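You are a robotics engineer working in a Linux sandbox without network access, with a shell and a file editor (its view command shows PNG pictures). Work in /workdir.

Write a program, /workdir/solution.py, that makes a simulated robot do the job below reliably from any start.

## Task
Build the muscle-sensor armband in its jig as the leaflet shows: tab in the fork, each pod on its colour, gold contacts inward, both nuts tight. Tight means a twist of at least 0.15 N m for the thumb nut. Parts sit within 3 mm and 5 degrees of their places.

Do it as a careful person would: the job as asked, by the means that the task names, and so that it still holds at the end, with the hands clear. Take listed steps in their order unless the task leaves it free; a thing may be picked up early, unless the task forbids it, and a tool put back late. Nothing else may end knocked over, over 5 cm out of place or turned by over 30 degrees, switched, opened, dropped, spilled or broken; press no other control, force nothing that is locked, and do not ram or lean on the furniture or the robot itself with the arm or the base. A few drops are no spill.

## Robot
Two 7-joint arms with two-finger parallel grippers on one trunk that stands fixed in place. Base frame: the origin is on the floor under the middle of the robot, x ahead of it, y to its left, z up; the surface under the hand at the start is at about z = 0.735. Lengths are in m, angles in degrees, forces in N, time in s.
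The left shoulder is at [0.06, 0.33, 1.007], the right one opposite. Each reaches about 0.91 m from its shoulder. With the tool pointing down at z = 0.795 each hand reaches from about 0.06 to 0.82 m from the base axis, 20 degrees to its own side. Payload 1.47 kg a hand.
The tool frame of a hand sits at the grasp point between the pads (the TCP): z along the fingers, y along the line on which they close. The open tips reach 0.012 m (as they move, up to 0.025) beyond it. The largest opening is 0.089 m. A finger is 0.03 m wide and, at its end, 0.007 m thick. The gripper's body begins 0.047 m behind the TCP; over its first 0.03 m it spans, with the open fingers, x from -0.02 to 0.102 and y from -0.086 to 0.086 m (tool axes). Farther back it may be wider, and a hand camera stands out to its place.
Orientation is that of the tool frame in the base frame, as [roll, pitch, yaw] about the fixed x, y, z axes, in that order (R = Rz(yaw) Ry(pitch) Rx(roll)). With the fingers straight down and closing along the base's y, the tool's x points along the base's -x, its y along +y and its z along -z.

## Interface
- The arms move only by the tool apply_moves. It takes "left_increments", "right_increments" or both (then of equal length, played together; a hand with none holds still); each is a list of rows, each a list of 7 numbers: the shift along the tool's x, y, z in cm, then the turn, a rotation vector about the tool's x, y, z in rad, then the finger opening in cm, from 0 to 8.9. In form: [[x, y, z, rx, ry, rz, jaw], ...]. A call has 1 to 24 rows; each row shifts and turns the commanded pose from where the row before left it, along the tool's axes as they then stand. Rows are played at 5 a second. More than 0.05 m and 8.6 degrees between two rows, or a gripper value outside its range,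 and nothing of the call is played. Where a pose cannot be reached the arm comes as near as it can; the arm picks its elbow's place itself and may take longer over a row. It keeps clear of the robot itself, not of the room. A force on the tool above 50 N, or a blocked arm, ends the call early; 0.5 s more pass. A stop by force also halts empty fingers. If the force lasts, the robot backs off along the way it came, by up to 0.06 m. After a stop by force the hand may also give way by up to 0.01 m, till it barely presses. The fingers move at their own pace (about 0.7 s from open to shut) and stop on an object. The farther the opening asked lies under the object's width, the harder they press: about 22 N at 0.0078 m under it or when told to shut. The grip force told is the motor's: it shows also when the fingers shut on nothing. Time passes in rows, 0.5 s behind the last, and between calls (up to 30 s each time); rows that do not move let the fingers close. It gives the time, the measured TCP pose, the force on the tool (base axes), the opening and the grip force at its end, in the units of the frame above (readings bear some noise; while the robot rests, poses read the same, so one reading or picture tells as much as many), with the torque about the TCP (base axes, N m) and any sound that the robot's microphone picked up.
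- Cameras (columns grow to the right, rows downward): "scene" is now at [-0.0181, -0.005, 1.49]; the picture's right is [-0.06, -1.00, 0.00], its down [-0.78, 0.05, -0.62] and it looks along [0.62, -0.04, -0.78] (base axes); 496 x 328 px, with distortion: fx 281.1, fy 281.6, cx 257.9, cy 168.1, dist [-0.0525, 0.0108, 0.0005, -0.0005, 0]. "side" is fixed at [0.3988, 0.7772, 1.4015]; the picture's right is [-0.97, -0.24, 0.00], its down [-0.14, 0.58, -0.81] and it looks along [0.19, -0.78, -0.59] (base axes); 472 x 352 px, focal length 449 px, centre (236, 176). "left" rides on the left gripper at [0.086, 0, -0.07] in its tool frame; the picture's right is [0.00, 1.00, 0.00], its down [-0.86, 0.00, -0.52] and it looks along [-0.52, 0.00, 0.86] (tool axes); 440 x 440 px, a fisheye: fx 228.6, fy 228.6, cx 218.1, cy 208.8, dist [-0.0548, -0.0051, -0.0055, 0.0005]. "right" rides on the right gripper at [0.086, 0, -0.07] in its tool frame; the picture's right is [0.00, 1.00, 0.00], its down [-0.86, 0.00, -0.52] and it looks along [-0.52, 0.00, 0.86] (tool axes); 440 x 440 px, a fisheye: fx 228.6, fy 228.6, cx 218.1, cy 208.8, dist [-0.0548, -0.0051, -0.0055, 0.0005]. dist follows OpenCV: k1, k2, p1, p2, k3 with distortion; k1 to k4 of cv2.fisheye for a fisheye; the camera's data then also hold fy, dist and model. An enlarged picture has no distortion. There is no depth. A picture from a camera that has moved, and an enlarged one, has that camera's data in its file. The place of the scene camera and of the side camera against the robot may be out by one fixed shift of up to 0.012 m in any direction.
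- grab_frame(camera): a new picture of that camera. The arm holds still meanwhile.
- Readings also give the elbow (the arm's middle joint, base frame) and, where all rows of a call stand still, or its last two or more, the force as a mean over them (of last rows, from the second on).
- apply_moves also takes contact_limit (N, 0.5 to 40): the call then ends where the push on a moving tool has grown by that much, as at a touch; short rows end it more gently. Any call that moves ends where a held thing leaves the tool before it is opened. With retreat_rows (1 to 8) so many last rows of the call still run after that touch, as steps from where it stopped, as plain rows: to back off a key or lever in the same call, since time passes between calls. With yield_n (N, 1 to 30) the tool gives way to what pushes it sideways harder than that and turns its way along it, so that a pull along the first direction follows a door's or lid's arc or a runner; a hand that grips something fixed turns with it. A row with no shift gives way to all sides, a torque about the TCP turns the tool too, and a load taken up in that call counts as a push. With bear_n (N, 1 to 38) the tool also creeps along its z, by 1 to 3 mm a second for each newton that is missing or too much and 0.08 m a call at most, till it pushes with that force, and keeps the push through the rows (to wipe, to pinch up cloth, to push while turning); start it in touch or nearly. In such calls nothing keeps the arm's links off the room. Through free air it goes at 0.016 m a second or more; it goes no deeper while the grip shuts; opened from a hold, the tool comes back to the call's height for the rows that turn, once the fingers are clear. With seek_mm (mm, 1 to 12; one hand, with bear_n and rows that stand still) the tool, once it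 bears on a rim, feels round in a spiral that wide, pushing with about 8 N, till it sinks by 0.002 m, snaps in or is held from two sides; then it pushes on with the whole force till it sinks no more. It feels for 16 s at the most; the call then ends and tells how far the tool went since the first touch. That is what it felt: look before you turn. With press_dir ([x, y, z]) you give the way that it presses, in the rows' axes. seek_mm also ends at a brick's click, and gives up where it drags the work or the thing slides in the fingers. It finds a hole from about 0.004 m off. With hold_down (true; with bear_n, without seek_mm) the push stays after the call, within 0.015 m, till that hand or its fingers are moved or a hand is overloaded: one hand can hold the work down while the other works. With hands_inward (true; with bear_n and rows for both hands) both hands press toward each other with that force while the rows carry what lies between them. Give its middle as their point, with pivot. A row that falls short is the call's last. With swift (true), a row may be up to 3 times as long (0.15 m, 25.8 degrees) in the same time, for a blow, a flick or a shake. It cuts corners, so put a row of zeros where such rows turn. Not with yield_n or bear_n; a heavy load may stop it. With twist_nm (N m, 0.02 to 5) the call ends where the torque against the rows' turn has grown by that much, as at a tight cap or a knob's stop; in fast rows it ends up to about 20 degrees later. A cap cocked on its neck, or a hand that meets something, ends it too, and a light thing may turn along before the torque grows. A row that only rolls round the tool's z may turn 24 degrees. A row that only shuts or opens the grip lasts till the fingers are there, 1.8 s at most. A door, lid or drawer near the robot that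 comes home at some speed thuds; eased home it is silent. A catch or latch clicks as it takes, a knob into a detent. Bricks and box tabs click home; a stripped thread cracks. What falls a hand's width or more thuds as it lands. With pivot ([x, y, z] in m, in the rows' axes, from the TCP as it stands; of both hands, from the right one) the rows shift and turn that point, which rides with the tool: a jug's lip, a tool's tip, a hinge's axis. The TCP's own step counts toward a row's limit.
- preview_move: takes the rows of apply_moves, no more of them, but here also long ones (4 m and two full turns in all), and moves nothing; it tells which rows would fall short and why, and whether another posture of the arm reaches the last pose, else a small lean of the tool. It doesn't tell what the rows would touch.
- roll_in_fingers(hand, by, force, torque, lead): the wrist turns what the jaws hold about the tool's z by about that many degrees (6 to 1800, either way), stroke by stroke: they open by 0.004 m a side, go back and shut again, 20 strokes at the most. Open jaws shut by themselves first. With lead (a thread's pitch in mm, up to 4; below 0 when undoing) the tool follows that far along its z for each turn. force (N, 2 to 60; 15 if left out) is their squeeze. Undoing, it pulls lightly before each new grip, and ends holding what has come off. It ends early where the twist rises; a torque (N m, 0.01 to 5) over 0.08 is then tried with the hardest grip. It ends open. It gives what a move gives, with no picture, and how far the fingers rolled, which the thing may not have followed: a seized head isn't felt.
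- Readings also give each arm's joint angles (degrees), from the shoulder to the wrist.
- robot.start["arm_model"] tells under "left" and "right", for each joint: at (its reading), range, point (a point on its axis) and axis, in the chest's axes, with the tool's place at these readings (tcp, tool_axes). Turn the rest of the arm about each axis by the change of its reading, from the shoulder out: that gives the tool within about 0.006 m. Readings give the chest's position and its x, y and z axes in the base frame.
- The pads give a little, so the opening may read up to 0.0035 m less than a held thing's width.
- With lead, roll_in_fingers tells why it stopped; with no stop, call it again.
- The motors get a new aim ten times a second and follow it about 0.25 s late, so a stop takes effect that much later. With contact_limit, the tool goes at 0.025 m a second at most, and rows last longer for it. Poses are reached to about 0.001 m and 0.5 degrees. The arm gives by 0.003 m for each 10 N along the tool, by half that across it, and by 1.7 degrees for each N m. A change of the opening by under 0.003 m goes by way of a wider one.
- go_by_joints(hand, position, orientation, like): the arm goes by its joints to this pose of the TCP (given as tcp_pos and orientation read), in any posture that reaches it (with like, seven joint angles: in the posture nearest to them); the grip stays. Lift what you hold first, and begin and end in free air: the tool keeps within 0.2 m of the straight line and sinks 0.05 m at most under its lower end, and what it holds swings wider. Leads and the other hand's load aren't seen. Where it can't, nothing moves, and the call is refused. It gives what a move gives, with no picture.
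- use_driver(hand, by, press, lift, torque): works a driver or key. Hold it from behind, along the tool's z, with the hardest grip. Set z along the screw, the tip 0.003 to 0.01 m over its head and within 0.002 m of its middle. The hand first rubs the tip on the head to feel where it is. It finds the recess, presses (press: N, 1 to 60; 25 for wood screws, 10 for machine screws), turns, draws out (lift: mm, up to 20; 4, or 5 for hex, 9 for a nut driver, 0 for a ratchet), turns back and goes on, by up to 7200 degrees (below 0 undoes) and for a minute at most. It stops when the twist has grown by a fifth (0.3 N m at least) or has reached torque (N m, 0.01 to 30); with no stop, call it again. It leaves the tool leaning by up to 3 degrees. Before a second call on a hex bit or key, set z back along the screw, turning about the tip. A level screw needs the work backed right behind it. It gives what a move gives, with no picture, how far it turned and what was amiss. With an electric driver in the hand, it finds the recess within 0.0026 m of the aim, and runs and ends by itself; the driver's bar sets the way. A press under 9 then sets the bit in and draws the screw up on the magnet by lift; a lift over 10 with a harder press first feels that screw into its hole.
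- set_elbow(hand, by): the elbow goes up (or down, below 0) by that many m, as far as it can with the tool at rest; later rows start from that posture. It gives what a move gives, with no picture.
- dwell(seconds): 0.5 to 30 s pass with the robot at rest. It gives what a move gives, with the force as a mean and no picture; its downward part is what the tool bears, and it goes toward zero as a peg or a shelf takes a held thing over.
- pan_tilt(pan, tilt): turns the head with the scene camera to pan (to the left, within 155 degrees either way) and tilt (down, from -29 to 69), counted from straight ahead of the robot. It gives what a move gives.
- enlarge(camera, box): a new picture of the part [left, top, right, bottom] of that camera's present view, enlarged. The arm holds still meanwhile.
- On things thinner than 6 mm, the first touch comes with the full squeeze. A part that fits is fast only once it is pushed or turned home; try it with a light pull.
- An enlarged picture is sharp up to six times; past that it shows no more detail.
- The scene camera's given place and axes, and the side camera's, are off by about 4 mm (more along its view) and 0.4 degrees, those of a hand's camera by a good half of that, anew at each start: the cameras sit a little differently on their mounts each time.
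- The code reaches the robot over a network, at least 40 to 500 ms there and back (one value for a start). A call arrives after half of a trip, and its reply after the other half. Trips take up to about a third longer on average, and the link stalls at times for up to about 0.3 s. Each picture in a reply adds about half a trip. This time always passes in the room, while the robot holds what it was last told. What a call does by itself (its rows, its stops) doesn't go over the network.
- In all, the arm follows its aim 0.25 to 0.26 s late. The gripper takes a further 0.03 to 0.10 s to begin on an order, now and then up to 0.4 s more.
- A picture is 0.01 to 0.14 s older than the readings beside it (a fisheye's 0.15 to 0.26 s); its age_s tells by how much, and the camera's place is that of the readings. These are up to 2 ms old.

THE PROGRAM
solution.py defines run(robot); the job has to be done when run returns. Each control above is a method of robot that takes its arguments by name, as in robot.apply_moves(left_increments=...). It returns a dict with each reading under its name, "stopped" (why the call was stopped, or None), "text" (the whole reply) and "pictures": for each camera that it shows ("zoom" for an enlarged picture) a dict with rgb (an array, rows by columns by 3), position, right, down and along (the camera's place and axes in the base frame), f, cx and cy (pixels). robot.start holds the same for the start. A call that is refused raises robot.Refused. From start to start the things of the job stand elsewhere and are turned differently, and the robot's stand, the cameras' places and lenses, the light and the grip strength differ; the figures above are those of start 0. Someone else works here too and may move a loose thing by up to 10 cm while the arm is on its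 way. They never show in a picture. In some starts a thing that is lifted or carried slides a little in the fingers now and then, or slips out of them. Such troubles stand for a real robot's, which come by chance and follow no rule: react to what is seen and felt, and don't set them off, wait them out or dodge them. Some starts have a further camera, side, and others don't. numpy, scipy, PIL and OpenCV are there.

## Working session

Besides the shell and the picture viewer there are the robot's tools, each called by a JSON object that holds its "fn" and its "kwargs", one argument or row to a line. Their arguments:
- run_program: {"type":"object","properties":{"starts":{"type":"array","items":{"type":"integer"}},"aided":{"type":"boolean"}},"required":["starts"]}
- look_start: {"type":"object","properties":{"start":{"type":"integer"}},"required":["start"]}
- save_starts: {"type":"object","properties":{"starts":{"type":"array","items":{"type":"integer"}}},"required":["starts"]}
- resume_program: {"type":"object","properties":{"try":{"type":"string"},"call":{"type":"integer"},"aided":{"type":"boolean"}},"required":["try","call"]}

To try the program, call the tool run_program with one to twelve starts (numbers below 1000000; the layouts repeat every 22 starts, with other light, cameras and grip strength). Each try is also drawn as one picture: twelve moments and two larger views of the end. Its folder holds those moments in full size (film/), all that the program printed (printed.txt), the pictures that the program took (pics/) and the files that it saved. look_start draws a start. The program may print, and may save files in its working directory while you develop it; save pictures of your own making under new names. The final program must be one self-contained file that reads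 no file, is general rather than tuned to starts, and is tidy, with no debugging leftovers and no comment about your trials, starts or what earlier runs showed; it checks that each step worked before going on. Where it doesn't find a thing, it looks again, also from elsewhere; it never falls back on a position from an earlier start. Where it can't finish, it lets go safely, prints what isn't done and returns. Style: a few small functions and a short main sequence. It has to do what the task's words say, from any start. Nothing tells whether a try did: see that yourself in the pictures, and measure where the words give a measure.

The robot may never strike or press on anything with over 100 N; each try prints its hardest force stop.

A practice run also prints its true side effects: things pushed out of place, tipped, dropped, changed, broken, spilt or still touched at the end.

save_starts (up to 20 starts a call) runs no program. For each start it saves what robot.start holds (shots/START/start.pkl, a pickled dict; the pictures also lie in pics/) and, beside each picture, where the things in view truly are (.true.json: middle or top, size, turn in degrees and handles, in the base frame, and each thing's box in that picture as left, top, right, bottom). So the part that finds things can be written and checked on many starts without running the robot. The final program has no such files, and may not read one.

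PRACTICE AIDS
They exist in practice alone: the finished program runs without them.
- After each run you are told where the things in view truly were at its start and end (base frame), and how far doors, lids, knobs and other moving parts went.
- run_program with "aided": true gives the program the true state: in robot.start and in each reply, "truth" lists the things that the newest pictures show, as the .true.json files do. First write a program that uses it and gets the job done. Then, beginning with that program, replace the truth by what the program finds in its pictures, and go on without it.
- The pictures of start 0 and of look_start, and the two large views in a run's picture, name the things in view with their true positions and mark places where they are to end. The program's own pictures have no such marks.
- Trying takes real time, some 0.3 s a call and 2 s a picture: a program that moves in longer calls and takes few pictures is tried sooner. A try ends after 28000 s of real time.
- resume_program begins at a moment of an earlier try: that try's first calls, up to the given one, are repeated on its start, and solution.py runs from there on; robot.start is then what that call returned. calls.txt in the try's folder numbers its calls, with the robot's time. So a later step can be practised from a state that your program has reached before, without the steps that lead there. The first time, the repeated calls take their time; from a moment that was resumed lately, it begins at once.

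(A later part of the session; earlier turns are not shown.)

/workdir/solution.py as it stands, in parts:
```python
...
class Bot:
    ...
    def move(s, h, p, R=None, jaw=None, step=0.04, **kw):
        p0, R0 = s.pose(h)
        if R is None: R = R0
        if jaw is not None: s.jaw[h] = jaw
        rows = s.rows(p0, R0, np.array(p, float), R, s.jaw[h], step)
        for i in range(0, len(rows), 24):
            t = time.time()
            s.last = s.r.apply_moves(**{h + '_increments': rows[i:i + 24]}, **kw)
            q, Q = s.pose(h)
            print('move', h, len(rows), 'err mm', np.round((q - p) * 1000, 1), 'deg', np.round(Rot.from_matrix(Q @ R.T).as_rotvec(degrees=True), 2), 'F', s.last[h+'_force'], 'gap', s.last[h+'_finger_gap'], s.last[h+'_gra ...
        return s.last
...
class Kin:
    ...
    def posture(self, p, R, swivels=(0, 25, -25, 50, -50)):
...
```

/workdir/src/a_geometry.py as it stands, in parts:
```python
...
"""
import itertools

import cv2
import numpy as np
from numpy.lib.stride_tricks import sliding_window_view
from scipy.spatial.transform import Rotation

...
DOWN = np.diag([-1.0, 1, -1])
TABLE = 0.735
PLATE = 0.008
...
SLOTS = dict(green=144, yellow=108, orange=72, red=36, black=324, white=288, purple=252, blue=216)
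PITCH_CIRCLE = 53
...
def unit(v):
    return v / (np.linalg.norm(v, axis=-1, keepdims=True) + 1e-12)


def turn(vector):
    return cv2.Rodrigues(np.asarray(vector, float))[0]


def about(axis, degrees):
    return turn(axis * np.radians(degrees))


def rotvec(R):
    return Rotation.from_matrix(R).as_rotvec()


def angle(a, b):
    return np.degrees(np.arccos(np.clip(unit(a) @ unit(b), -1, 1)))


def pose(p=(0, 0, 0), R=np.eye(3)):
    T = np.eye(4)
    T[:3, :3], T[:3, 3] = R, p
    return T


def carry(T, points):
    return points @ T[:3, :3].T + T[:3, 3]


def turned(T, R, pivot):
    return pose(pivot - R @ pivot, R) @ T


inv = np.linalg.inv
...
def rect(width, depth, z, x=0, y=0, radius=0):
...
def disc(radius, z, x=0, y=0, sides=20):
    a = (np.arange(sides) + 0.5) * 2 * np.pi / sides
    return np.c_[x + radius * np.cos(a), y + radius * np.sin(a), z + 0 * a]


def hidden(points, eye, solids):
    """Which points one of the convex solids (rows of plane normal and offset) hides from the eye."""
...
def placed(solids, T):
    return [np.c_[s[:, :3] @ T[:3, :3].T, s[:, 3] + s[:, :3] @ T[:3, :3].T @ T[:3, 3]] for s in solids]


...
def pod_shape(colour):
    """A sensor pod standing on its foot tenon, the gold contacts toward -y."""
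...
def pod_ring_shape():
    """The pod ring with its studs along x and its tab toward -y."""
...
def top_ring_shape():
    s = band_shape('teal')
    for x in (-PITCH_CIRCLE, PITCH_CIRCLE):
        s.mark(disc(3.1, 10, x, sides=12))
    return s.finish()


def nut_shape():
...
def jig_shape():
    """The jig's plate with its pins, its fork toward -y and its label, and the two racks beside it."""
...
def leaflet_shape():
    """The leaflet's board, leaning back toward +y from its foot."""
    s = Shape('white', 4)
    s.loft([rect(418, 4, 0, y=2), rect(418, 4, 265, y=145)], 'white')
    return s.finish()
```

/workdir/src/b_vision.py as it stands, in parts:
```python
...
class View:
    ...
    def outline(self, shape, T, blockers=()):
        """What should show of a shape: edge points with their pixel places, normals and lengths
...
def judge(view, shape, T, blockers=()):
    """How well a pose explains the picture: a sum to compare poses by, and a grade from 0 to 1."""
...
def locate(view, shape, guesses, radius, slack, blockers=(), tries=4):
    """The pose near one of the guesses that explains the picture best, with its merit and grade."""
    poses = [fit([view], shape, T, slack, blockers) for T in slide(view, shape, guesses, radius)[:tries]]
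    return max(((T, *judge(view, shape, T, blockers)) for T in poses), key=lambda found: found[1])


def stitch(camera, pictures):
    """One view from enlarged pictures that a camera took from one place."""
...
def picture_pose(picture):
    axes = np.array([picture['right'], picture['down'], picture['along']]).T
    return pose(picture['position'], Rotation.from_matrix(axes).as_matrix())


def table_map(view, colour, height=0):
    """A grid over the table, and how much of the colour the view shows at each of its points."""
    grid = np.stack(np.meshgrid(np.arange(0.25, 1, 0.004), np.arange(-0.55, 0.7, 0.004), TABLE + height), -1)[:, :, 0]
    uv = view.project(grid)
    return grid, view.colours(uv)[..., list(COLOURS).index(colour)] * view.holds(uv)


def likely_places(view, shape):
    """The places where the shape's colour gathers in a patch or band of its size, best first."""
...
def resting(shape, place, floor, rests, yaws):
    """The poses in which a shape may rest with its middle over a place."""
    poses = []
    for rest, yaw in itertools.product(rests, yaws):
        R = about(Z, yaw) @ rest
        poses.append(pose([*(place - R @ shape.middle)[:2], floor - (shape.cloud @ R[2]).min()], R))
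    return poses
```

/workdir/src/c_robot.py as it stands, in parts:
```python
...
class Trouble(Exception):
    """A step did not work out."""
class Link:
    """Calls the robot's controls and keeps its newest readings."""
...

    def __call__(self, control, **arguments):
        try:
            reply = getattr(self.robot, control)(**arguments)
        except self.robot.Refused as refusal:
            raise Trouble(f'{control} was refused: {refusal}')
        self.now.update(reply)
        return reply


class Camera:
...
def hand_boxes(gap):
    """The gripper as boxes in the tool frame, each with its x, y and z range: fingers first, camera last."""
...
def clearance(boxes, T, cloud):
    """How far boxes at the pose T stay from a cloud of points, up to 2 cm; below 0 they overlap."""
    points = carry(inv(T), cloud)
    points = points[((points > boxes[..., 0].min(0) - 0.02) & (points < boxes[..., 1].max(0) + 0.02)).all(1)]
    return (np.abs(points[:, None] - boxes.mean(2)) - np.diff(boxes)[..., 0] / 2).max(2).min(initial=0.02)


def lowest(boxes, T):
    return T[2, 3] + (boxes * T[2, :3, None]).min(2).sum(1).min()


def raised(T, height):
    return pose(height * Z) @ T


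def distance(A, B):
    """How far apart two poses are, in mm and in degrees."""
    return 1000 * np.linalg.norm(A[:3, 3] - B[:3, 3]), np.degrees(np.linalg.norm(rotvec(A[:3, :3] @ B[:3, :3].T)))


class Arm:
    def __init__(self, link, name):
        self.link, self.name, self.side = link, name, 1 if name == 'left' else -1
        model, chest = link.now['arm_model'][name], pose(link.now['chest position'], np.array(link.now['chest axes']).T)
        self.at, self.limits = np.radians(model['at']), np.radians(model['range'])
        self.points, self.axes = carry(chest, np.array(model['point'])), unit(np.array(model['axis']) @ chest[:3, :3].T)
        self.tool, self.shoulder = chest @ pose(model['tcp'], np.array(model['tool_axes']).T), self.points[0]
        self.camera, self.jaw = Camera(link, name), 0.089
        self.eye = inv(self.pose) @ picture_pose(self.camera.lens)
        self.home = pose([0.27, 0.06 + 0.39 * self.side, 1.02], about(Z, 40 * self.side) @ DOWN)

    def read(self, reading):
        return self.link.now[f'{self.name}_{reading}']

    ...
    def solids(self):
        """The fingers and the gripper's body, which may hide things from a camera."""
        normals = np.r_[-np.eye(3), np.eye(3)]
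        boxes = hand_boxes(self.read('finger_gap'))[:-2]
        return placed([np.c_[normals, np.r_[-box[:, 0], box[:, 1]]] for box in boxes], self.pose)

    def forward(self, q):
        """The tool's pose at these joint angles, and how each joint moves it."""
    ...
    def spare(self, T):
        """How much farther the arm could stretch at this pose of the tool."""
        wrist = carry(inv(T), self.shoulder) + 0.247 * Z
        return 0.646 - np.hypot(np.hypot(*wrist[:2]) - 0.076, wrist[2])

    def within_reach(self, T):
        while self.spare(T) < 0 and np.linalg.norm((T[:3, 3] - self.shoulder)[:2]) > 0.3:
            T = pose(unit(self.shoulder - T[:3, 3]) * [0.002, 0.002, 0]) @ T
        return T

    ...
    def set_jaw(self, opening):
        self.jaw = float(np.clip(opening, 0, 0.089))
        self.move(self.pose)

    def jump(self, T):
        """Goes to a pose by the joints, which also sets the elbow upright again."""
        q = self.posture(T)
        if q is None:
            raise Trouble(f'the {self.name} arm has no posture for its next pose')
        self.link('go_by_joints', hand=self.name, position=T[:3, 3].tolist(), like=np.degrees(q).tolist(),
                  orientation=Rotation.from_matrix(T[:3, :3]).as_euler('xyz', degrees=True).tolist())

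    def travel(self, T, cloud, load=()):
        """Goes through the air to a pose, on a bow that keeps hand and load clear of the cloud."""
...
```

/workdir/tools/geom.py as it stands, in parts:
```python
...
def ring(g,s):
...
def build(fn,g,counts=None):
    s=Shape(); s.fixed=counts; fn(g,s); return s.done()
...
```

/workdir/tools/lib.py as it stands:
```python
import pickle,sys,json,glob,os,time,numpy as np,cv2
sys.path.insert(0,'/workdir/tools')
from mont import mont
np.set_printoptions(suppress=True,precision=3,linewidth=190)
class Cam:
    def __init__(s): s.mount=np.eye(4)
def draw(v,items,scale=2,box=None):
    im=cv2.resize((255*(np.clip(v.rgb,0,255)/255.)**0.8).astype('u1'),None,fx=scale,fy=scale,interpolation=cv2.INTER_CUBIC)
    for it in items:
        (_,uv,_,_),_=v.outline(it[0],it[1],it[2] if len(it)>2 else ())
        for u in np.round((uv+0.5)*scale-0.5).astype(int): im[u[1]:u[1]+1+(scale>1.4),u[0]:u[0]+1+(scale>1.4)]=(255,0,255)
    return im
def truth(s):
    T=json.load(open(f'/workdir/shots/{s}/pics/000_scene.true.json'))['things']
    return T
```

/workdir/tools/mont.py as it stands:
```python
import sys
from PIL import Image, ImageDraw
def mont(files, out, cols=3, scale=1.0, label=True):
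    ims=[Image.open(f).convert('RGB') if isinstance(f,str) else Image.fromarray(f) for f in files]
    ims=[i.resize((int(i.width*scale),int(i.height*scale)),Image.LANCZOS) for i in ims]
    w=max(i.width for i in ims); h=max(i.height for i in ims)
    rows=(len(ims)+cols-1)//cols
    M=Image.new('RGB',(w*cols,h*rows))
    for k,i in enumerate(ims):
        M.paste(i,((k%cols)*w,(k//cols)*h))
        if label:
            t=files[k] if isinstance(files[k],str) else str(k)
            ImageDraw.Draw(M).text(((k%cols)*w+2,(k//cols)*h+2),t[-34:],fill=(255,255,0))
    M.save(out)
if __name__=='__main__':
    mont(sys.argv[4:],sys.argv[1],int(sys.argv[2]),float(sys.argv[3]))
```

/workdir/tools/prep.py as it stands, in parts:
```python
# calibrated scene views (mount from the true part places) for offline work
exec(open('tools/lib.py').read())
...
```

```bash
cd /workdir; cat > src/d_cell.py <<'E'


# ---------------------------------------------------------------- the parts and where they are

UPRIGHT = [np.eye(3)]
LYING = [about(X, 90) @ about(Z, a) for a in (0, 90, 180, 270)]
ON_FLOOR, FREE = (0.02, 1e-4, 0.01, 10), (0.01, 0.003, 2, 10)
SURE, FAIR = 0.72, 0.45
Grip = namedtuple('Grip', 'pose width cost')
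Goal = namedtuple('Goal', 'pose cost entry lean')


def pod_grips():
    """Across the pod's thickness or width, from above or aslant, with more or less of the pads on it."""
    holds = (11, 0), (11, 4), (11, -4), (0, 7), (0, -7)
    for yaw, tilt, (depth, aside) in itertools.product(range(0, 360, 90), range(-60, 61, 15), holds):
        R = about(Z, yaw) @ DOWN @ about(Y, tilt)
        yield Grip(pose(([0, -0.9, 36] + R @ [aside, 0, depth - 25]) / 1000, R),
                   0.026 if yaw % 180 else 0.0168, abs(aside) / 3 + (depth == 0))


def rim_grips(radius, width, yaws, tips):
    """Across a ring's band or a nut, the finger tips so high over its underside."""
    for yaw, flip, tilt in itertools.product(yaws, (90, 270), range(-30, 31, 15)):
        R = about(Z, yaw + flip) @ DOWN @ about(Y, tilt)
        T = pose(about(Z, yaw) @ X * radius - R @ [-0.008 * np.sign(R[2, 0].round(3)), 0, 0.025], R)
        yield Grip(raised(T, tips - lowest(hand_boxes(width), T)), width, abs(tilt) / 5)


class Thing:
    """A shape with its pose as far as known, and the grade of the picture that gave it."""

    def __init__(self, name, shape, grips=(), seats=(), entry=0, lean=1, yaws=(0,), rests=UPRIGHT):
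        self.name, self.shape, self.grips, self.seats = name, shape, list(grips), seats
        self.entry, self.lean, self.yaws, self.rests = entry, lean, yaws, rests
        self.pose, self.grade, self.done, self.not_at = None, 0, False, []

    @property
    def middle(self):
        return carry(self.pose, self.shape.middle)

    @property
    def cloud(self):
        return carry(self.pose, self.shape.cloud)

    def surroundings(self, margin):
        return self.middle + (self.shape.radius + margin) * np.r_[np.eye(3), -np.eye(3)]

    def lose(self):
        self.pose, self.grade, self.done = None, 0, False


def armband():
    """The parts in the leaflet's order. Their seats are given from the pod ring's place."""
    def seat(a, z, yaw):
        return pose(about(Z, a) @ X * PITCH_CIRCLE / 1000 + z * Z, about(Z, yaw))
    return [
        Thing('pod ring', pod_ring_shape(), rim_grips(0.053, 0.0185, SLOTS.values(), 0.0025), [np.eye(4)], 0.014,
              yaws=range(0, 360, 6)),
        *(Thing(f'{colour} pod', pod_shape(colour), pod_grips(), [seat(a, 0.0007, a - 90)], 0.013, 9,
                range(0, 360, 15), UPRIGHT + LYING) for colour, a in SLOTS.items()),
        Thing('top ring', top_ring_shape(), rim_grips(0.053, 0.0185, SLOTS.values(), 0.0025),
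              [pose(0.0465 * Z, about(Z, a)) for a in (0, 180)], 0.023, yaws=range(0, 180, 6)),
        *(Thing(f'{which} nut', nut_shape(), rim_grips(0, 0.0218, range(0, 180, 30), 0.004),
                [seat(a, 0.0565, yaw) for yaw in range(0, 360, 30)], 0.013) for which, a in (('first', 0), ('second', 180)))]


class Cell:
    """The robot, and what it knows of the things on the table."""

    def __init__(self, robot):
        self.link = Link(robot)
        self.arms, self.head = [Arm(self.link, name) for name in ('left', 'right')], Camera(self.link, 'scene')
        self.jig, self.leaflet, self.parts = Thing('jig', jig_shape()), Thing('leaflet', leaflet_shape()), armband()
        self.ring, self.floor, self.head_pose, self.overview = self.parts[0], TABLE, None, None

    def known(self, but=None):
        return [t for t in (self.jig, self.leaflet, *self.parts) if t.pose is not None and t is not but]

    def cloud(self, but=None):
        return np.concatenate([np.zeros((0, 3)), *(t.cloud for t in self.known(but))])

    def blockers(self, but=None):
        return [s for t in self.known(but) for s in placed(t.shape.solids, t.pose)] + \
            [s for arm in self.arms for s in arm.solids()]

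    def park(self, arm):
        if max(distance(arm.pose, arm.home)) > 15:
            arm.travel(arm.home, self.cloud())

    def go(self, arm, T):
        """Takes an empty hand to a pose, the other one out of its way."""
        self.park(self.arms[arm is self.arms[0]])
        arm.travel(T, self.cloud())

    def look_over_table(self):
        for arm in self.arms:
            self.park(arm)
        corners = np.array([[0.33, 0.6, TABLE], [0.33, -0.5, TABLE], [1, 0.1, TABLE + 0.05]])
        self.overview = self.head.look(self.head_pose, corners, (3, 2))
        return self.overview

    def search(self, view, part):
        """Looks all over a view for a part and keeps the best place for it."""
        eye, blockers = view.pose[:3, 3], self.blockers(part)
        for place in likely_places(view, part.shape):
            if part.grade > SURE:
                break
            on_plate = np.abs(carry(inv(self.jig.pose), place)[:2] + [0, 0.01]).max() < 0.087
            if self.may_be_at(part, place) and not hidden(place[None], eye, blockers)[0]:
                guesses = resting(part.shape, place, self.floor + PLATE * on_plate, part.rests, part.yaws)
                T, _, grade = locate(view, part.shape, guesses, 0.025, ON_FLOOR, blockers, 3)
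                middle = carry(T, part.shape.middle)
                fixtures = [s for t in (self.jig, self.leaflet) for s in placed(t.shape.solids, t.pose)]
                if grade > max(part.grade, 0.3) and self.may_be_at(part, middle) and not hidden(middle[None], eye, fixtures)[0]:
                    part.pose, part.grade = T, grade

    def may_be_at(self, part, place):
        taken = [t.middle for t in self.known(part) if t.grade > SURE and t.shape.radius < 0.04 > part.shape.radius]
        return min(np.linalg.norm((place - arm.shoulder)[:2]) for arm in self.arms) < 0.92 and \
            all(np.linalg.norm((place - p)[:2]) > 0.014 for p in taken + part.not_at)

    def survey(self):
        """Sees whether the loose parts are still where they were, and seeks those that are not."""
        view = self.look_over_table()
        loose = sorted((p for p in self.parts if not p.done), key=lambda p: ('pod' in p.name[4:], p.shape.colour == 'white'))
        for part in loose:
            if part.pose is not None and locate(view, part.shape, [part.pose], 0.003, ON_FLOOR, self.blockers(part))[2] < 0.35:
                part.lose()
        for part in loose:
            if part.pose is None:
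                self.search(view, part)

    def inspect(self, arm, part):
        """Finds the part's exact pose with the hand's camera."""
        view, guesses = arm.look(part.surroundings(0.012)), [part.pose]
        for floor in (self.floor, self.floor + PLATE):
            guesses += resting(part.shape, part.middle, floor, part.rests, part.yaws)
        T, _, grade = locate(view, part.shape, guesses, 0.02, FREE, self.blockers(part), 6)
        if grade < FAIR:
            part.not_at.append(part.middle)
            part.lose()
            raise Trouble(f'the {part.name} is not where it seemed to be')
        part.pose, part.grade, part.not_at = T, 1, []

    def find_jig(self):
        view, shape = self.look_over_table(), self.jig.shape
        for place in itertools.islice(likely_places(view, shape), 4):
            guesses = [pose([*place[:2], TABLE + h], about(Z, a)) for h in (-0.016, 0, 0.016) for a in range(-110, -69, 2)]
            seen, _, grade = locate(view, shape, guesses, 0.06, (0.02, 0.02, 0.4, 5), tries=2)
            if grade > FAIR:
                eye, ray = view.pose[:3, 3], (seen - view.pose)[:3, 3]
                return seen, pose(eye + ray * (TABLE - eye[2]) / ray[2], about(Z, np.degrees(np.arctan2(seen[1, 0], seen[0, 0]))))
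        raise Trouble('the jig is not to be seen')

    def find_leaflet(self):
        behind = self.jig.pose @ pose(0.16 * Y)
        view = self.head.look(self.head_pose, carry(behind, 1.3 * self.leaflet.shape.cloud - 0.05 * Y))
        guesses = [behind @ pose(R=about(Z, a)) for a in range(-10, 11, 2)]
        self.leaflet.pose = locate(view, self.leaflet.shape, guesses, 0.08, (0.02, 1e-4, 0.2, 5), tries=2)[0]

    def poses_to_look_from(self, arm, point, range_):
        """Poses of a hand, all round a point, from which its camera looks at that point."""
        cloud, out = self.cloud(), unit(np.cross(point - arm.shoulder, Z))
        for yaw, lean in itertools.product(range(0, 360, 30), (0, 15, 30, 45)):
            R = about(out, lean) @ about(Z, yaw) @ DOWN
            T = pose(point - R @ carry(arm.eye, range_ * Z), R)
            if arm.spare(T) > 0.01 and lowest(hand_boxes(0.089), T) > self.floor + 0.095 \
                    and clearance(hand_boxes(0.089), T, cloud) > 0.019 and arm.posture(T) is not None:
                yield T

    def calibrate(self, arm, count, slack):
        """Fits the jig's pose and the mount of a hand's camera to views from several sides."""
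        jig, views, used = self.jig, [], []
        poses = list(self.poses_to_look_from(arm, jig.middle, 0.27))
        for _ in range(min(count, len(poses))):
            used.append(max(poses, key=lambda T: min((distance(T, U)[1] for U in used), default=0) - angle(T[:3, 2], -Z)))
            self.go(arm, used[-1])
            views.append(arm.look(carry(jig.pose, rect(200, 200, 8, y=-10) / 1000)))
        blockers = self.blockers(jig)[:-24]
        seen = [locate(view, jig.shape, [jig.pose], 0.03, (0.02, 0.004, 0.3, 2), blockers)[0] for view in views]
        if views:
            start = pose(np.mean(seen, 0)[:3, 3] * (1 - Z) + jig.pose[2, 3] * Z, jig.pose[:3, :3]) if slack[0] > 0.001 else jig.pose
            jig.pose = fit(views, jig.shape, start, slack, blockers, (0.003, 0.4), (6, 4, 3, 2, 1.5, 1, 0.8, 0.5, 0.5))
        if not views or min(judge(view, jig.shape, jig.pose, blockers)[1] for view in views) < FAIR:
            raise Trouble(f'the {arm.name} camera does not show the jig as it should')

    def set_up(self):
        """Finds the jig and the leaflet, and brings the three cameras into line on the jig."""
        for arm in self.arms:
            arm.jump(arm.home)
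        self.link('pan_tilt', pan=6, tilt=49)
        self.head_pose = picture_pose(self.link('grab_frame', camera='scene')['pictures']['scene'])
        seen, self.jig.pose = self.find_jig()
        self.head.mount = inv(self.head_pose) @ self.jig.pose @ inv(seen) @ self.head_pose
        self.find_leaflet()
        rough, leaflet = self.jig.pose, inv(self.jig.pose) @ self.leaflet.pose
        near, far = sorted(self.arms, key=lambda arm: np.linalg.norm(arm.shoulder - self.jig.middle))
        self.calibrate(near, 4, (0.02, 0.0005, 0.02, 2))
        self.calibrate(far, 2, (1e-5, 1e-5, 0.001, 0.001))
        self.head.mount = inv(self.head_pose) @ self.jig.pose @ inv(seen) @ self.head_pose
        self.leaflet.pose, self.floor = self.jig.pose @ leaflet, self.jig.pose[2, 3]
E
cat > src/e_task.py <<'E'


# ---------------------------------------------------------------- planning

def effort(arm, T, gap, cloud, floor, lean, pivot):
    """What a pose of the hand costs, and that pose leaned outward as far as the arm's reach needs."""
    axis, boxes = unit(np.cross(T[:3, 3] - arm.shoulder, Z)), hand_boxes(gap)
    for degrees in range(lean + 1):
        P = turned(T, about(axis, degrees), pivot)
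        if min(arm.spare(P), arm.spare(raised(P, 0.05))) > 0:
            tilt = angle(P[:3, 2], -Z)
            room = clearance(boxes, P, cloud) if tilt < 65 and lowest(boxes, P) > floor + 0.001 else 0
            q = arm.posture(P) if room > 0.0003 else None
            if q is not None:
                return tilt / 8 + degrees + 0.006 / (room + 0.0005) + max(0, abs(q[6]) - 2.4) * 10, P
            break
    return np.inf, None


def best_goal(cell, arm, part, grip, goals, bound=np.inf):
    """The cheapest goal for a part held in this grip: its cost, the goal and the hand's pose there."""
    best, cloud = (bound, None, None), cell.cloud(part)
    askew = 'nut' in part.name and (angle(grip.pose[:3, 2], -Z) > 4 or np.linalg.norm(grip.pose[:2, 3]) > 0.003)
    for goal in goals:
        if goal.cost < best[0] and not (askew and goal.cost == 0):
            cost, T = effort(arm, goal.pose @ grip.pose, grip.width + 0.005, cloud, cell.floor, goal.lean, goal.pose[:3, 3])
            if T is not None and goal.cost + cost + distance(arm.pose, T)[1] / 200 < best[0]:
                best = goal.cost + cost + distance(arm.pose, T)[1] / 200, goal, T
    return best


def plan(cell, part, goals):
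    """The arm, the grip and the hand's pose that take the part to one of the goals most easily."""
    picks, cloud, best = [], cell.cloud(), (np.inf, None)
    floor = part.cloud[:, 2].min()
    for arm, grip in itertools.product(cell.arms, part.grips):
        cost, T = effort(arm, part.pose @ grip.pose, grip.width + 0.011, cloud, floor, 4, part.middle)
        if T is not None:
            mm, degrees = distance(arm.pose, T)
            picks.append((cost + grip.cost + mm / 300 + degrees / 100, arm, grip, T))
    for cost, arm, grip, T in sorted(picks, key=lambda pick: pick[0]):
        rest, goal, _ = best_goal(cell, arm, part, grip, goals, best[0] - cost)
        if goal is not None:
            best = cost + rest, (arm, grip, T)
    return best[1]


def seat_goals(cell, part):
    base = cell.ring.pose if cell.ring.done else raised(cell.jig.pose, PLATE)
    return [Goal(base @ seat, 0, part.entry, part.lean) for seat in part.seats]


def spare_goals(cell, part):
    """Poses on a free patch of the table, within reach of both hands: upright if that can be."""
    grid, table = table_map(cell.overview, 'table')
    free = np.uint8(cv2.blur(table, (3, 3)) > 0.5)
    u, v = np.round((cell.cloud(part)[:, :2] - grid[0, 0, :2]) / 0.004).astype(int).T
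    free[v.clip(0, len(free) - 1), u.clip(0, free.shape[1] - 1)] = free[:, 0] = 0
    room = cv2.distanceTransform(free, cv2.DIST_L2, 5) * 0.004 - part.shape.radius
    room = np.minimum(room, np.linalg.norm(grid - cell.jig.middle, axis=2) - 0.1 - part.shape.radius)
    merit = 6 * np.minimum(room, 0.04) - np.linalg.norm(grid[..., :2] - [0.45, cell.jig.middle[1] / 2], axis=2)
    place = grid.reshape(-1, 3)[merit.argmax()]
    return [Goal(T, 50 if T[2, 2] > 0.9 else 100, 0.006, 0)
            for T in resting(part.shape, place, cell.floor, part.rests, range(0, 360, 45))]


def in_the_way(cell, part):
    """The loose parts that stand on or by the jig, or on or by this part."""
    def gap(a, b):
        return cKDTree(a[:, :2]).query(b[::3, :2])[0].min()
    base = carry(cell.jig.pose, np.r_[disc(45, 0), disc(65, 0, sides=40), rect(16, 17, 0, y=-72.5)] / 1000)
    others = [p for p in cell.parts if p is not part and not p.done and p.pose is not None]
    return [p for p in others if gap(base, p.cloud) < 0.025 or gap(part.cloud, p.cloud) < 0.004 and p.middle[2] > part.pose[2, 3] + 0.004
            and p.shape.radius < 0.04]


# ---------------------------------------------------------------- handling

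def hover(cell, arm, T, boxes):
    """The pose above this one in which the boxes pass over everything on the table."""
    return arm.within_reach(raised(T, max(0, cell.floor + 0.09 - lowest(boxes, T))))


def pick(cell, part, goals):
    """Looks at the part from close by and grips it. Returns the arm and its grip."""
    for look in range(4):
        way = plan(cell, part, goals)
        if way is None:
            raise Trouble(f'no grip on the {part.name} is free')
        arm, grip, T = way
        above = hover(cell, arm, T @ pose(-0.07 * Z), hand_boxes(grip.width))
        arm.jaw = grip.width + 0.011
        if look and max(distance(arm.pose, above)) < 20:
            break
        cell.go(arm, above)
        cell.inspect(arm, part)
    else:
        raise Trouble(f'the {part.name} keeps looking different')
    arm.move(T @ pose(-0.05 * Z))
    if not arm.move(T, step=0.004, contact_limit=5):
        raise Trouble(f'the hand met something on its way to the {part.name}')
    arm.set_jaw(grip.width - 0.009)
    return arm, grip._replace(pose=inv(part.pose) @ arm.pose)


def load_box(part, grip):
    points = carry(inv(grip.pose), part.shape.cloud)
    return np.array([np.c_[points.min(0), points.max(0)]])


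def check_hold(arm, part, grip):
    if not -0.004 < arm.read('finger_gap') - grip.width < 0.003:
        part.lose()
        raise Trouble(f'the {part.name} is not in the fingers')


def measure(cell, arm, part, grip):
    """The grip as the hand's camera shows it, for the part may have slid in the fingers."""
    check_hold(arm, part, grip)
    tool = arm.pose
    part.pose = tool @ inv(grip.pose)
    view = arm.look(part.surroundings(0.004))
    guesses = [pose(slid * tool[:3, 2]) @ turned(part.pose, about(tool[:3, 1], a), carry(tool, 0.018 * Z))
               for a in range(-18, 19, 6) for slid in (0, 0.006)]
    T, _, grade = locate(view, part.shape, guesses, 0.008, (0.002, 0.002, 2, 2), cell.blockers(part))
    if grade < 0.3:
        raise Trouble(f'the {part.name} has moved too far in the fingers')
    part.pose = T
    return grip._replace(pose=inv(T) @ tool)


def bring(cell, arm, part, grip, goals):
    """Carries the part to just over the best goal that it can reach. Returns that goal, the hand's
    pose in it and the grip."""
    for _ in range(8):
        _, goal, T = best_goal(cell, arm, part, grip, goals)
        if goal is None:
            raise Trouble(f'the {part.name} cannot be set down as it is held')
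        load = load_box(part, grip)
        entry, above = raised(T, goal.entry), hover(cell, arm, T, load)
        if max(distance(arm.pose, entry)) < 5:
            return goal, T, grip
        if max(distance(arm.pose, above)) < 12:
            arm.move(arm.within_reach(raised(entry, max(0, (above - entry)[2, 3] - 0.015))))
            arm.move(entry, step=0.004, contact_limit=4)
        else:
            arm.move(raised(arm.pose, 0.015), hover(cell, arm, raised(arm.pose, 0.015), load), step=0.02)
            check_hold(arm, part, grip)
            arm.travel(above, cell.cloud(part), load)
        grip = measure(cell, arm, part, grip)
    raise Trouble(f'the {part.name} does not get to its place')


def lower(arm, T, entry):
    """Lines the hand up over a pose and goes down to a touch. Tells how far it stayed above."""
    for _ in range(3):
        miss = (T - arm.pose)[:3, 3]
        if np.linalg.norm(miss[:2]) > 0.0004 or distance(arm.pose, T)[1] > 0.6:
            arm.move(raised(T, entry))
    arm.move(raised(T, -0.002), step=0.001, contact_limit=4)
    return (arm.pose - T)[2, 3]


def let_go(cell, arm):
    """Opens the fingers a little and takes the hand up."""
    if arm.jaw < arm.read('finger_gap'):
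        arm.set_jaw(arm.read('finger_gap') + 0.005)
    back = arm.within_reach(arm.pose @ pose(-0.04 * Z))
    arm.move(back, hover(cell, arm, back @ pose(-0.03 * Z), hand_boxes(arm.jaw)), step=0.015)


def tighten(arm, T):
    for _ in range(8):
        reply = arm.link('roll_in_fingers', hand=arm.name, by=1800, force=15, torque=0.25, lead=0.8)
        if reply['stopped']:
            break
    arm.jaw = arm.read('finger_gap')


def transfer(cell, part, goals):
    """Takes a part to the best of the goals and looks at how it stands there."""
    arm, grip = pick(cell, part, goals)
    check_hold(arm, part, grip)
    for _ in range(3):
        goal, T, grip = bring(cell, arm, part, grip, goals)
        screw = 'nut' in part.name and goal.cost == 0
        if lower(arm, T, goal.entry) < (0.0085 if screw else 0.005):
            break
        arm.move(raised(T, goal.entry))
        grip = measure(cell, arm, part, grip)
    if screw:
        tighten(arm, T)
    let_go(cell, arm)
    part.pose = goal.pose
    cell.inspect(arm, part)
    part.done = goal.cost == 0 and max(distance(part.pose, goal.pose)) < 2.5


def assemble(cell, part):
    for _ in range(14):
        cell.survey()
        if part.pose is None:
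            raise Trouble(f'the {part.name} is not to be found')
        mover = min(in_the_way(cell, part), default=part, key=lambda p: p.middle[0])
        try:
            transfer(cell, mover, seat_goals(cell, part) * (mover is part) + spare_goals(cell, mover))
        except Trouble as trouble:
            print(f'Trying again: {trouble}.')
            for arm in cell.arms:
                if max(distance(arm.pose, arm.home)) > 15:
                    let_go(cell, arm)
        if part.done:
            return
    raise Trouble(f'the {part.name} does not go into its place')


def run(robot):
    cell = Cell(robot)
    try:
        cell.set_up()
        for part in cell.parts:
            assemble(cell, part)
        print('The armband is built.')
    except Trouble as trouble:
        print(f'Gave up: {trouble}. Not done:', ', '.join(p.name for p in cell.parts if not p.done))
    for arm in cell.arms:
        cell.park(arm)
E
python3 - <<'E'
p='/workdir/src/a_geometry.py'; s=open(p).read()
s=s.replace("import itertools\n","import itertools\nfrom collections import namedtuple\n")
s=s.replace("from scipy.spatial.transform","from scipy.spatial import cKDTree\nfrom scipy.spatial.transform")
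open(p,'w').write(s)
E
cat > dev/hook.py <<'E'


# ================================================================ DEV HOOK (not in the final file)
import time as _time, pickle as _pickle, sys as _sys, traceback as _tb
np.set_printoptions(suppress=True, precision=1, linewidth=220)
_log = open('log.txt', 'w'); _S = dict(n=0, link=None, t0=_time.time(), truth=[])
def LOG(*a):
    t = _S['link'].now['time_s'] if _S['link'] else 0
    print('%6.1f' % t, *a, file=_log, flush=True)
def fmt(T):
    if T is None: return 'None'
    return '(%.1f %.1f %.1f|yaw %.1f tilt %.1f)' % (*(T[:3, 3] * 1000), np.degrees(np.arctan2(T[1, 0], T[0, 0])), min(angle(T[:3, 2], Z), angle(T[:3, 2], -Z)))
def diff(A, B):
    return 'd%s r%s' % ((A - B)[:3, 3] * 1000, np.degrees(rotvec(A[:3, :3] @ B[:3, :3].T)))
def wrap(owner, name):
    def deco(new):
        old = getattr(owner, name) if owner else globals()[name]
        def f(*a, **k): return new(old, *a, **k)
        setattr(owner, name, f) if owner else globals().__setitem__(name, f)
    return deco
def overlay(view, items, tag, scale=None):
    scale = scale or (1.5 if view.rgb.shape[1] < 700 else 1)
    im = cv2.resize((255 * (np.clip(view.rgb, 0, 255) / 255.) ** 0.8).astype('u1'), None, fx=scale, fy=scale, interpolation=cv2.INTER_CUBIC)
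    for it in items:
        (_, uv, _, _), _ = view.outline(*it)
        for u in np.round((uv + 0.5) * scale - 0.5).astype(int): im[u[1]:u[1] + 2, u[0]:u[0] + 2] = (255, 0, 255)
    _S['n'] += 1
    cv2.imwrite('o%03d_%s.jpg' % (_S['n'], tag.replace(' ', '')), im[..., ::-1], [1, 88])
    return 'o%03d' % _S['n']
@wrap(Link, '__call__')
def _(old, self, control, **k):
    _S['link'] = self; _S['calls'] = _S.get('calls', 0) + 1
    r = old(self, control, **k)
    if r.get('truth'): _S['truth'] = r['truth']
    if control in ('roll_in_fingers',) or r['stopped']:
        LOG('   call', _S['calls'], control, {a: b for a, b in k.items() if 'incr' not in a}, 'stopped:', r['stopped'], '|', ' / '.join(l for l in r['text'].split('\n') if not l.startswith(('left_', 'right_', 'chest', 'head', 'time'))))
    return r
@wrap(Arm, 'move')
def _(old, self, *path, **k):
    r = old(self, *path, **k)
    LOG('     move', _S['calls'], self.name, len(path), k, fmt(self.pose), diff(self.pose, path[-1]), 'F', self.read('force'), 'gap %.1f' % (self.read('finger_gap') * 1000), self.read('grasp_force'), 'q3 %.0f q7 %.0f' % (self.read('joint angles')[2], self.read('joint angles')[6]), '' if r else 'STOP')
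    return r
@wrap(Arm, 'jump')
def _(old, self, T):
    old(self, T); LOG('     jump', self.name, fmt(T), diff(self.pose, T))
@wrap(None, 'locate')
def _(old, view, shape, guesses, radius, slack, blockers=(), tries=4):
    r = old(view, shape, guesses, radius, slack, blockers, tries)
    _S['last'] = view, shape, r, blockers, guesses
    return r
def keep(tag):
    view, shape, (T, merit, grade), blockers, guesses = _S['last']
    name = overlay(view, [(shape, T, blockers)], tag)
    if KEEP: _pickle.dump(dict(told=view.told, mount=view.camera.mount, f=view.f, centre=view.centre, rgb=np.clip(view.rgb, 0, 255).astype('u1'), T=T, blockers=blockers, guesses=guesses, tag=tag, colour=shape.colour), open(name + '.pkl', 'wb'))
    return '%s grade %.2f merit %.0f %s' % (name, grade, merit, fmt(T))
@wrap(Cell, 'inspect')
def _(old, self, arm, part):
    before = part.pose
    try: old(self, arm, part)
    finally: LOG('  inspect', part.name, keep('inspect_' + part.name), diff(_S['last'][2][0], before))
@wrap(None, 'measure')
def _(old, cell, arm, part, grip):
    _S['last'] = None
    try:
        r = old(cell, arm, part, grip)
    finally:
        if _S['last']: LOG('  measure', part.name, keep('held_' + part.name), 'in tool', diff(inv(arm.pose) @ _S['last'][2][0], inv(grip.pose)))
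    return r
@wrap(Cell, 'survey')
def _(old, self):
    before = {p.name: p.pose for p in self.parts}; t = _time.time()
    old(self)
    LOG('survey', overlay(self.overview, [(t.shape, t.pose) for t in self.known()], 'survey'), 'real %.0f' % (_time.time() - t), 'total %.0f' % (_time.time() - _S['t0']))
    for p in self.parts:
        if p.pose is not before[p.name] or p.pose is None: LOG('  found', p.name, '%.2f' % p.grade, fmt(p.pose))
@wrap(Cell, 'calibrate')
def _(old, self, arm, *a):
    views = []; look = arm.look
    arm.look = lambda *b: views.append(look(*b)) or views[-1]
    try: old(self, arm, *a)
    finally:
        del arm.look
        m = arm.camera.mount
        LOG('calibrate', arm.name, fmt(self.jig.pose), 'mount', m[:3, 3] * 1000, np.degrees(rotvec(m[:3, :3])).round(2).tolist(), [(overlay(v, [(self.jig.shape, self.jig.pose)], 'cal'), round(judge(v, self.jig.shape, self.jig.pose)[1], 2)) for v in views], 'leaflet', fmt(self.leaflet.pose))
        if KEEP: _pickle.dump([dict(told=v.told, f=v.f, centre=v.centre, rgb=v.rgb.astype('u1'), mount=m, J=self.jig.pose) for v in views], open('cal_%s.pkl' % arm.name, 'wb'))
@wrap(None, 'plan')
def _(old, cell, part, goals):
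    t = _time.time(); r = old(cell, part, goals)
    LOG('  plan', part.name, r and (r[0].name, fmt(r[1].pose), r[1].width, fmt(r[2])), 'real %.1f' % (_time.time() - t))
    return r
@wrap(None, 'lower')
def _(old, *a):
    r = old(*a); LOG('  lower: left %.1f' % (r * 1000)); return r
@wrap(None, 'transfer')
def _(old, cell, part, goals):
    LOG('TRANSFER', part.name, 'seat' if goals[0].cost == 0 else 'aside', fmt(part.pose))
    try: old(cell, part, goals)
    except Trouble as e:
        LOG('TROUBLE', e); raise
    LOG('RESULT', part.name, 'done' if part.done else 'not seated', fmt(part.pose))
@wrap(None, 'run')
def _(old, robot):
    try: old(robot)
    except Exception: LOG(_tb.format_exc()); raise
    LOG('END real %.0f' % (_time.time() - _S['t0']))
KEEP = True
E
cat > build.sh <<'E'
#!/bin/bash
# build.sh [dev [extra.py]]
cd /workdir; cat src/*.py > solution.py
if [ "$1" = dev ]; then cat dev/hook.py >> solution.py; [ -n "$2" ] && cat $2 >> solution.py; fi
python3 -m pyflakes solution.py 2>/dev/null | grep -v "redefinition of unused '_'"; python3 -m py_compile solution.py; wc -l solution.py
E
chmod +x build.sh; ./build.sh dev; df -h /workdir | tail -1
```

```text
1172 solution.py
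/dev/vda        252G  1.7G   80G   2% /
```

```bash
cd /workdir; cat > tools/mock.py <<'E'
# planner-only simulation: true poses, perfect motion
exec(open('tools/lib.py').read())
for f in sorted(glob.glob('src/*.py')): exec(open(f).read())
PREP=pickle.load(open('v/prep.pkl','rb'))
names='red orange yellow green blue purple white black'.split()
class Robot:
    Refused=ValueError
    def __init__(s,start): s.start=start; s.r=dict(start); s.hold=None; s.t=0
    def set(s,h,T,jaw=None):
        s.r[h+'_tcp_pos']=T[:3,3]; s.r[h+'_orientation']=Rotation.from_matrix(T[:3,:3]).as_euler('xyz',degrees=True)
        arm=s.cell.arms[h=='right']; q=arm.posture(T)
        if q is not None: s.r[h+'_joint angles']=np.degrees(q)
        if jaw is not None:
            old=s.r[h+'_finger_gap']; s.r[h+'_finger_gap']=jaw+0.009 if jaw<0.018 else jaw
        return dict(s.r)
    def apply_moves(s,**k):
        for h in('left','right'):
            if h+'_increments' in k:
                arm=s.cell.arms[h=='right']; T=arm.pose
                for r in k[h+'_increments']:
                    T=T@pose(np.array(r[:3])/100,turn(r[3:6])); s.t+=0.2
                    c=clearance(hand_boxes(max(r[6]/100,0.017))[2:],T,s.cell.leaflet.cloud)
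                    if c<0.003 or arm.spare(T)<-0.003: print('    !! leaflet %.1f spare %.1f'%(c*1000,arm.spare(T)*1000),T[:3,3])
                s.t+=0.7
                return s.set(h,T,r[6]/100)
    def go_by_joints(s,hand,position,orientation,like): return s.set(hand,pose(position,Rotation.from_euler('xyz',orientation,degrees=True).as_matrix()))
    def roll_in_fingers(s,**k): return dict(s.r,stopped='x')
Cell.survey=lambda s:[s.park(a) for a in s.arms]
Cell.inspect=lambda s,a,p:None
def measure(cell,arm,part,grip): part.pose=arm.pose@inv(grip.pose); return grip
_plan=plan
def plan(cell,part,goals):
    t=time.time(); r=_plan(cell,part,goals); cell.last=r,time.time()-t; return r
_tr=transfer
def transfer(cell,part,goals):
    p=part.middle; _tr(cell,part,goals); (arm,g,T),t=cell.last
    print('  %-11s %s -> %s %-5s w%.0f gtilt %.0f tilt %.0f c%.1f  %.1fs'%(part.name,p[:2],'SEAT' if part.done else part.middle[:2],arm.name,g.width*1000,angle(g.pose[:3,2],-Z),angle(T[:3,2],-Z),g.cost,t))
def setup(s):
    robot=Robot(pickle.load(open(f'shots/{s}/start.pkl','rb'))); cell=Cell(robot); robot.cell=cell; P=PREP[s]; J=P['J']; L=P['L']
    d=pickle.load(open(f'runs/006_start{s}/tiles.pkl','rb')); v=stitch(cell.head,d['tiles']); cell.head.mount=P['mount']; cell.overview=v
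    if s==1:
        J2=pose([0.704,0.1,TABLE],J[:3,:3]); L=J2@inv(J)@L; cell.head.mount=inv(v.told)@J2@inv(J)@v.pose; J=J2
    cell.jig.pose,cell.leaflet.pose=J,L; T=truth(s); by={p.name:p for p in cell.parts}
    for c,t in zip(names,[t for t in T if t['name']=='sensor pod']):
        p=by[c+' pod']
        if t['tilt']<5: p.pose=pose([*t['centre'][:2],t['foot_top_z'][0]],about(Z,t['yaw']+180))@pose([0,0.001,0])
        else: p.pose=locate(v,p.shape,resting(p.shape,np.array(t['centre']),t['foot_top_z'][0],LYING,range(0,360,15)),0.01,ON_FLOOR)[0]
    for n,t in zip(('first nut','second nut'),[t for t in T if t['name']=='thumb nut']): by[n].pose=pose([*t['centre'][:2],t['foot_top_z'][0]])
    for t in T:
        if 'ring' in t['name']:
            p=by[t['name']]; p.pose=locate(v,p.shape,resting(p.shape,np.array(t['centre']),TABLE,UPRIGHT,p.yaws),0.02,ON_FLOOR)[0]
    for a in cell.arms: a.jump(a.home)
    return robot,cell
if __name__=='__main__':
  for s in map(int,sys.argv[1:]):
    robot,cell=setup(s); print('start',s,cell.jig.pose[:3,3],[len(list(cell.poses_to_look_from(a,cell.jig.middle,0.27))) for a in cell.arms])
    try:
        for p in cell.parts: assemble(cell,p)
    except Trouble as e: print('FAIL',e)
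    print('time',robot.t); sys.stdout.flush()
E
OMP_NUM_THREADS=1 timeout 500 python3 tools/mock.py 0
```

```text
Traceback (most recent call last):
  File "/workdir/tools/mock.py", line 56, in <module>
    robot,cell=setup(s); print('start',s,cell.jig.pose[:3,3],[len(list(cell.poses_to_look_from(a,cell.jig.middle,0.27))) for a in cell.arms])
               ~~~~~^^^
  File "/workdir/tools/mock.py", line 52, in setup
    for a in cell.arms: a.jump(a.home)
                        ~~~~~~^^^^^^^^
  File "<string>", line 155, in jump
Trouble: the left arm has no posture for its next pose
```

```bash
cd /workdir; cat > /tmp/t.py <<'E'
__name__='x'
exec(open('tools/mock.py').read())
robot=Robot(pickle.load(open(f'shots/0/start.pkl','rb'))); cell=Cell(robot)
for a in cell.arms:
    print(a.forward(np.radians(a.read('joint angles')))[0]-a.pose)
    a.limits=a.limits*2
    for x in (0.27,0.3,0.35,0.5,0.7):
        T=a.home.copy(); T[0,3]=x; q=a.posture(T); print(a.name,x,None if q is None else np.degrees(q),a.spare(T))
E
OMP_NUM_THREADS=1 python3 /tmp/t.py; grep joints runs/006_start0/printed.txt
```

```text
[[ 0.    -0.002 -0.     0.   ]
 [-0.002 -0.     0.001  0.   ]
 [ 0.     0.001  0.     0.   ]
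 [ 0.     0.     0.     0.   ]]
left 0.27 [ -29.672  -48.408    0.     146.941    0.007   81.463 -169.695] 0.33760644983376664
left 0.3 [ -26.498  -42.342    0.     143.838    0.007   78.5   -166.522] 0.3225859090149279
left 0.35 [ -22.421  -32.422    0.     137.748    0.006   74.67  -162.444] 0.29358159446061327
left 0.5 [ -15.209   -4.179    0.     112.871    0.004   71.305 -155.231] 0.18540609456697266
left 0.7 [ -10.579   40.932    0.      49.881    0.001   89.184 -150.603] 0.014664225408684173
[[ 0.    -0.001 -0.    -0.   ]
 [-0.001 -0.    -0.001  0.   ]
 [ 0.    -0.001  0.     0.   ]
 [ 0.     0.     0.     0.   ]]
right 0.27 [  -0.067  -55.93     0.     150.153    0.005   85.775 -140.043] 0.3536039589281265
right 0.3 [  -0.062  -48.884    0.     147.169    0.005   81.714 -140.038] 0.33869961677491467
right 0.35 [  -0.056  -37.586    0.     141.082    0.005   76.503 -140.032] 0.3093543014236139
right 0.5 [  -0.047   -7.298    0.     116.2      0.003   71.097 -140.022] 0.19876323077820146
right 0.7 [  -0.04    36.734    0.      56.804   -0.      86.461 -140.014] 0.025026628128058448
joints left err mm [-0.1  0.   0.5] deg [0.08 0.06 0.1 ] q [-23.3, -42.4, -2.4, 143.8, -1.7, 78.6, -164.6] None t 2.1 real 2.0
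joints right err mm [-0.7 -0.1  0.1] deg [ 0.15 -0.13  0.2 ] q [-13.3, -46.8, -2.2, 146.1, -1.5, 80.6, -154.7] None t 4.9 real 2.5
```

```bash
cd /workdir; sed -i 's/1.02\], about(Z, 40 \* self.side) @ DOWN)/1.02], about(X, 180))/' src/c_robot.py; OMP_NUM_THREADS=1 timeout 500 python3 tools/mock.py 0
```

```text
start 0 [0.654 0.001 0.735] [27, 27]
  purple pod  [ 0.606 -0.009] -> [ 0.406 -0.014] right w26 gtilt 0 tilt 0 c0.0  3.7s
  yellow pod  [0.725 0.03 ] -> [0.426 0.066] left  w17 gtilt 0 tilt 3 c0.0  2.3s
  pod ring    [0.56  0.157] -> SEAT right w18 gtilt 0 tilt 0 c0.0  1.5s
  green pod   [0.697 0.246] -> SEAT left  w17 gtilt 0 tilt 0 c0.0  2.5s
  yellow pod  [0.426 0.066] -> SEAT left  w17 gtilt 0 tilt 0 c0.0  4.9s
  orange pod  [ 0.585 -0.197] -> SEAT right w17 gtilt 0 tilt 0 c0.0  2.6s
  red pod     [0.829 0.367] -> SEAT left  w17 gtilt 15 tilt 15 c1.3  0.9s
  black pod   [ 0.532 -0.028] -> SEAT right w17 gtilt 0 tilt 0 c0.0  2.9s
  white pod   [0.68  0.351] -> SEAT left  w17 gtilt 0 tilt 0 c0.0  1.9s
  purple pod  [ 0.406 -0.014] -> SEAT right w17 gtilt 0 tilt 0 c0.0  3.8s
  blue pod    [0.483 0.005] -> SEAT right w17 gtilt 0 tilt 0 c0.0  3.2s
  top ring    [ 0.479 -0.154] -> SEAT right w18 gtilt 0 tilt 0 c0.0  1.7s
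  first nut   [ 0.668 -0.151] -> SEAT right w22 gtilt 0 tilt 0 c0.0  2.4s
  second nut  [ 0.517 -0.354] -> SEAT right w22 gtilt 0 tilt 0 c0.0  2.2s
time 408.9999999999884
```

```bash
cd /workdir; ./build.sh dev; (OMP_NUM_THREADS=1 python3 tools/mock.py 1 2 3 4 5 6 7 8 9 10 > v/mock.txt 2>&1 &) ; sleep 1
```

```text
1172 solution.py
```

{"fn": "run_program", "kwargs": {
  "starts": [0],
  "aided": true
}}

```text
start 0: the program ran to its end; ended at 772 s after 313 calls; force stops 0; side effects: none; picture: runs/007_start0/film.png
truly, at the start (base frame, m): pod ring middle [0.562, 0.164, 0.768], turned 164.0 degrees; top ring middle [0.479, -0.154, 0.74], turned -2.0 degrees; sensor pod middle [0.829, 0.368, 0.762], turned 0.0 degrees; sensor pod middle [0.586, -0.197, 0.762], turned -79.0 degrees; sensor pod middle [0.725, 0.031, 0.77], turned -23.0 degrees; sensor pod middle [0.697, 0.247, 0.762], turned 6.0 degrees; sensor pod middle [0.482, 0.004, 0.762], turned 127.0 degrees; sensor pod middle [0.605, -0.01, 0.77], turned 122.0 degrees; sensor pod middle [0.679, 0.351, 0.762], turned 114.0 degrees; sensor pod middle [0.533, -0.028, 0.762], turned -73.0 degrees; thumb nut middle [0.668, -0.151, 0.742], turned -87.0 degrees; thumb nut middle [0.517, -0.354, 0.742], turned 28.0 degrees; leaflet middle [0.879, 0.022, 0.868], turned -88.0 degrees
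truly, at the end (base frame, m): pod ring middle [0.648, 0.0, 0.776], turned -90.0 degrees; top ring middle [0.479, -0.154, 0.74], turned -2.0 degrees; sensor pod middle [0.829, 0.368, 0.762], turned 0.0 degrees; sensor pod middle [0.586, -0.197, 0.762], turned -79.0 degrees; sensor pod middle [0.527, 0.038, 0.743], turned 84.0 degrees; sensor pod middle [0.686, 0.042, 0.771], turned 144.0 degrees; sensor pod middle [0.482, 0.004, 0.762], turned 127.0 degrees; sensor pod middle [0.406, -0.013, 0.762], turned 135.0 degrees; sensor pod middle [0.679, 0.351, 0.762], turned 114.0 degrees; sensor pod middle [0.533, -0.028, 0.762], turned -73.0 degrees; thumb nut middle [0.668, -0.151, 0.742], turned -87.0 degrees; thumb nut middle [0.517, -0.354, 0.742], turned 28.0 degrees
Trying again: the green pod is not in the fingers.
Trying again: the right arm was stopped on its way.
Trying again: the left arm was stopped on its way.
Trying again: no grip on the yellow pod is free.
Trying again: no grip on the yellow pod is free.
Trying again: no grip on the yellow pod is free.
Trying again: no grip on the yellow pod is free.
Trying again: no grip on the yellow pod is free.
Trying again: no grip on the yellow pod is free.
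Trying again: no grip on the yellow pod is free.
Trying again: no grip on the yellow pod is free.
Trying again: no grip on the yellow pod is free.
Trying again: no grip on the yellow pod is free.
Trying again: no grip on the yellow pod is free.
Gave up: the yellow pod does not go into its place. Not done: yellow pod, orange pod, red pod, black pod, white pod, purple pod, blue pod, top ring, first nut, second nut
```

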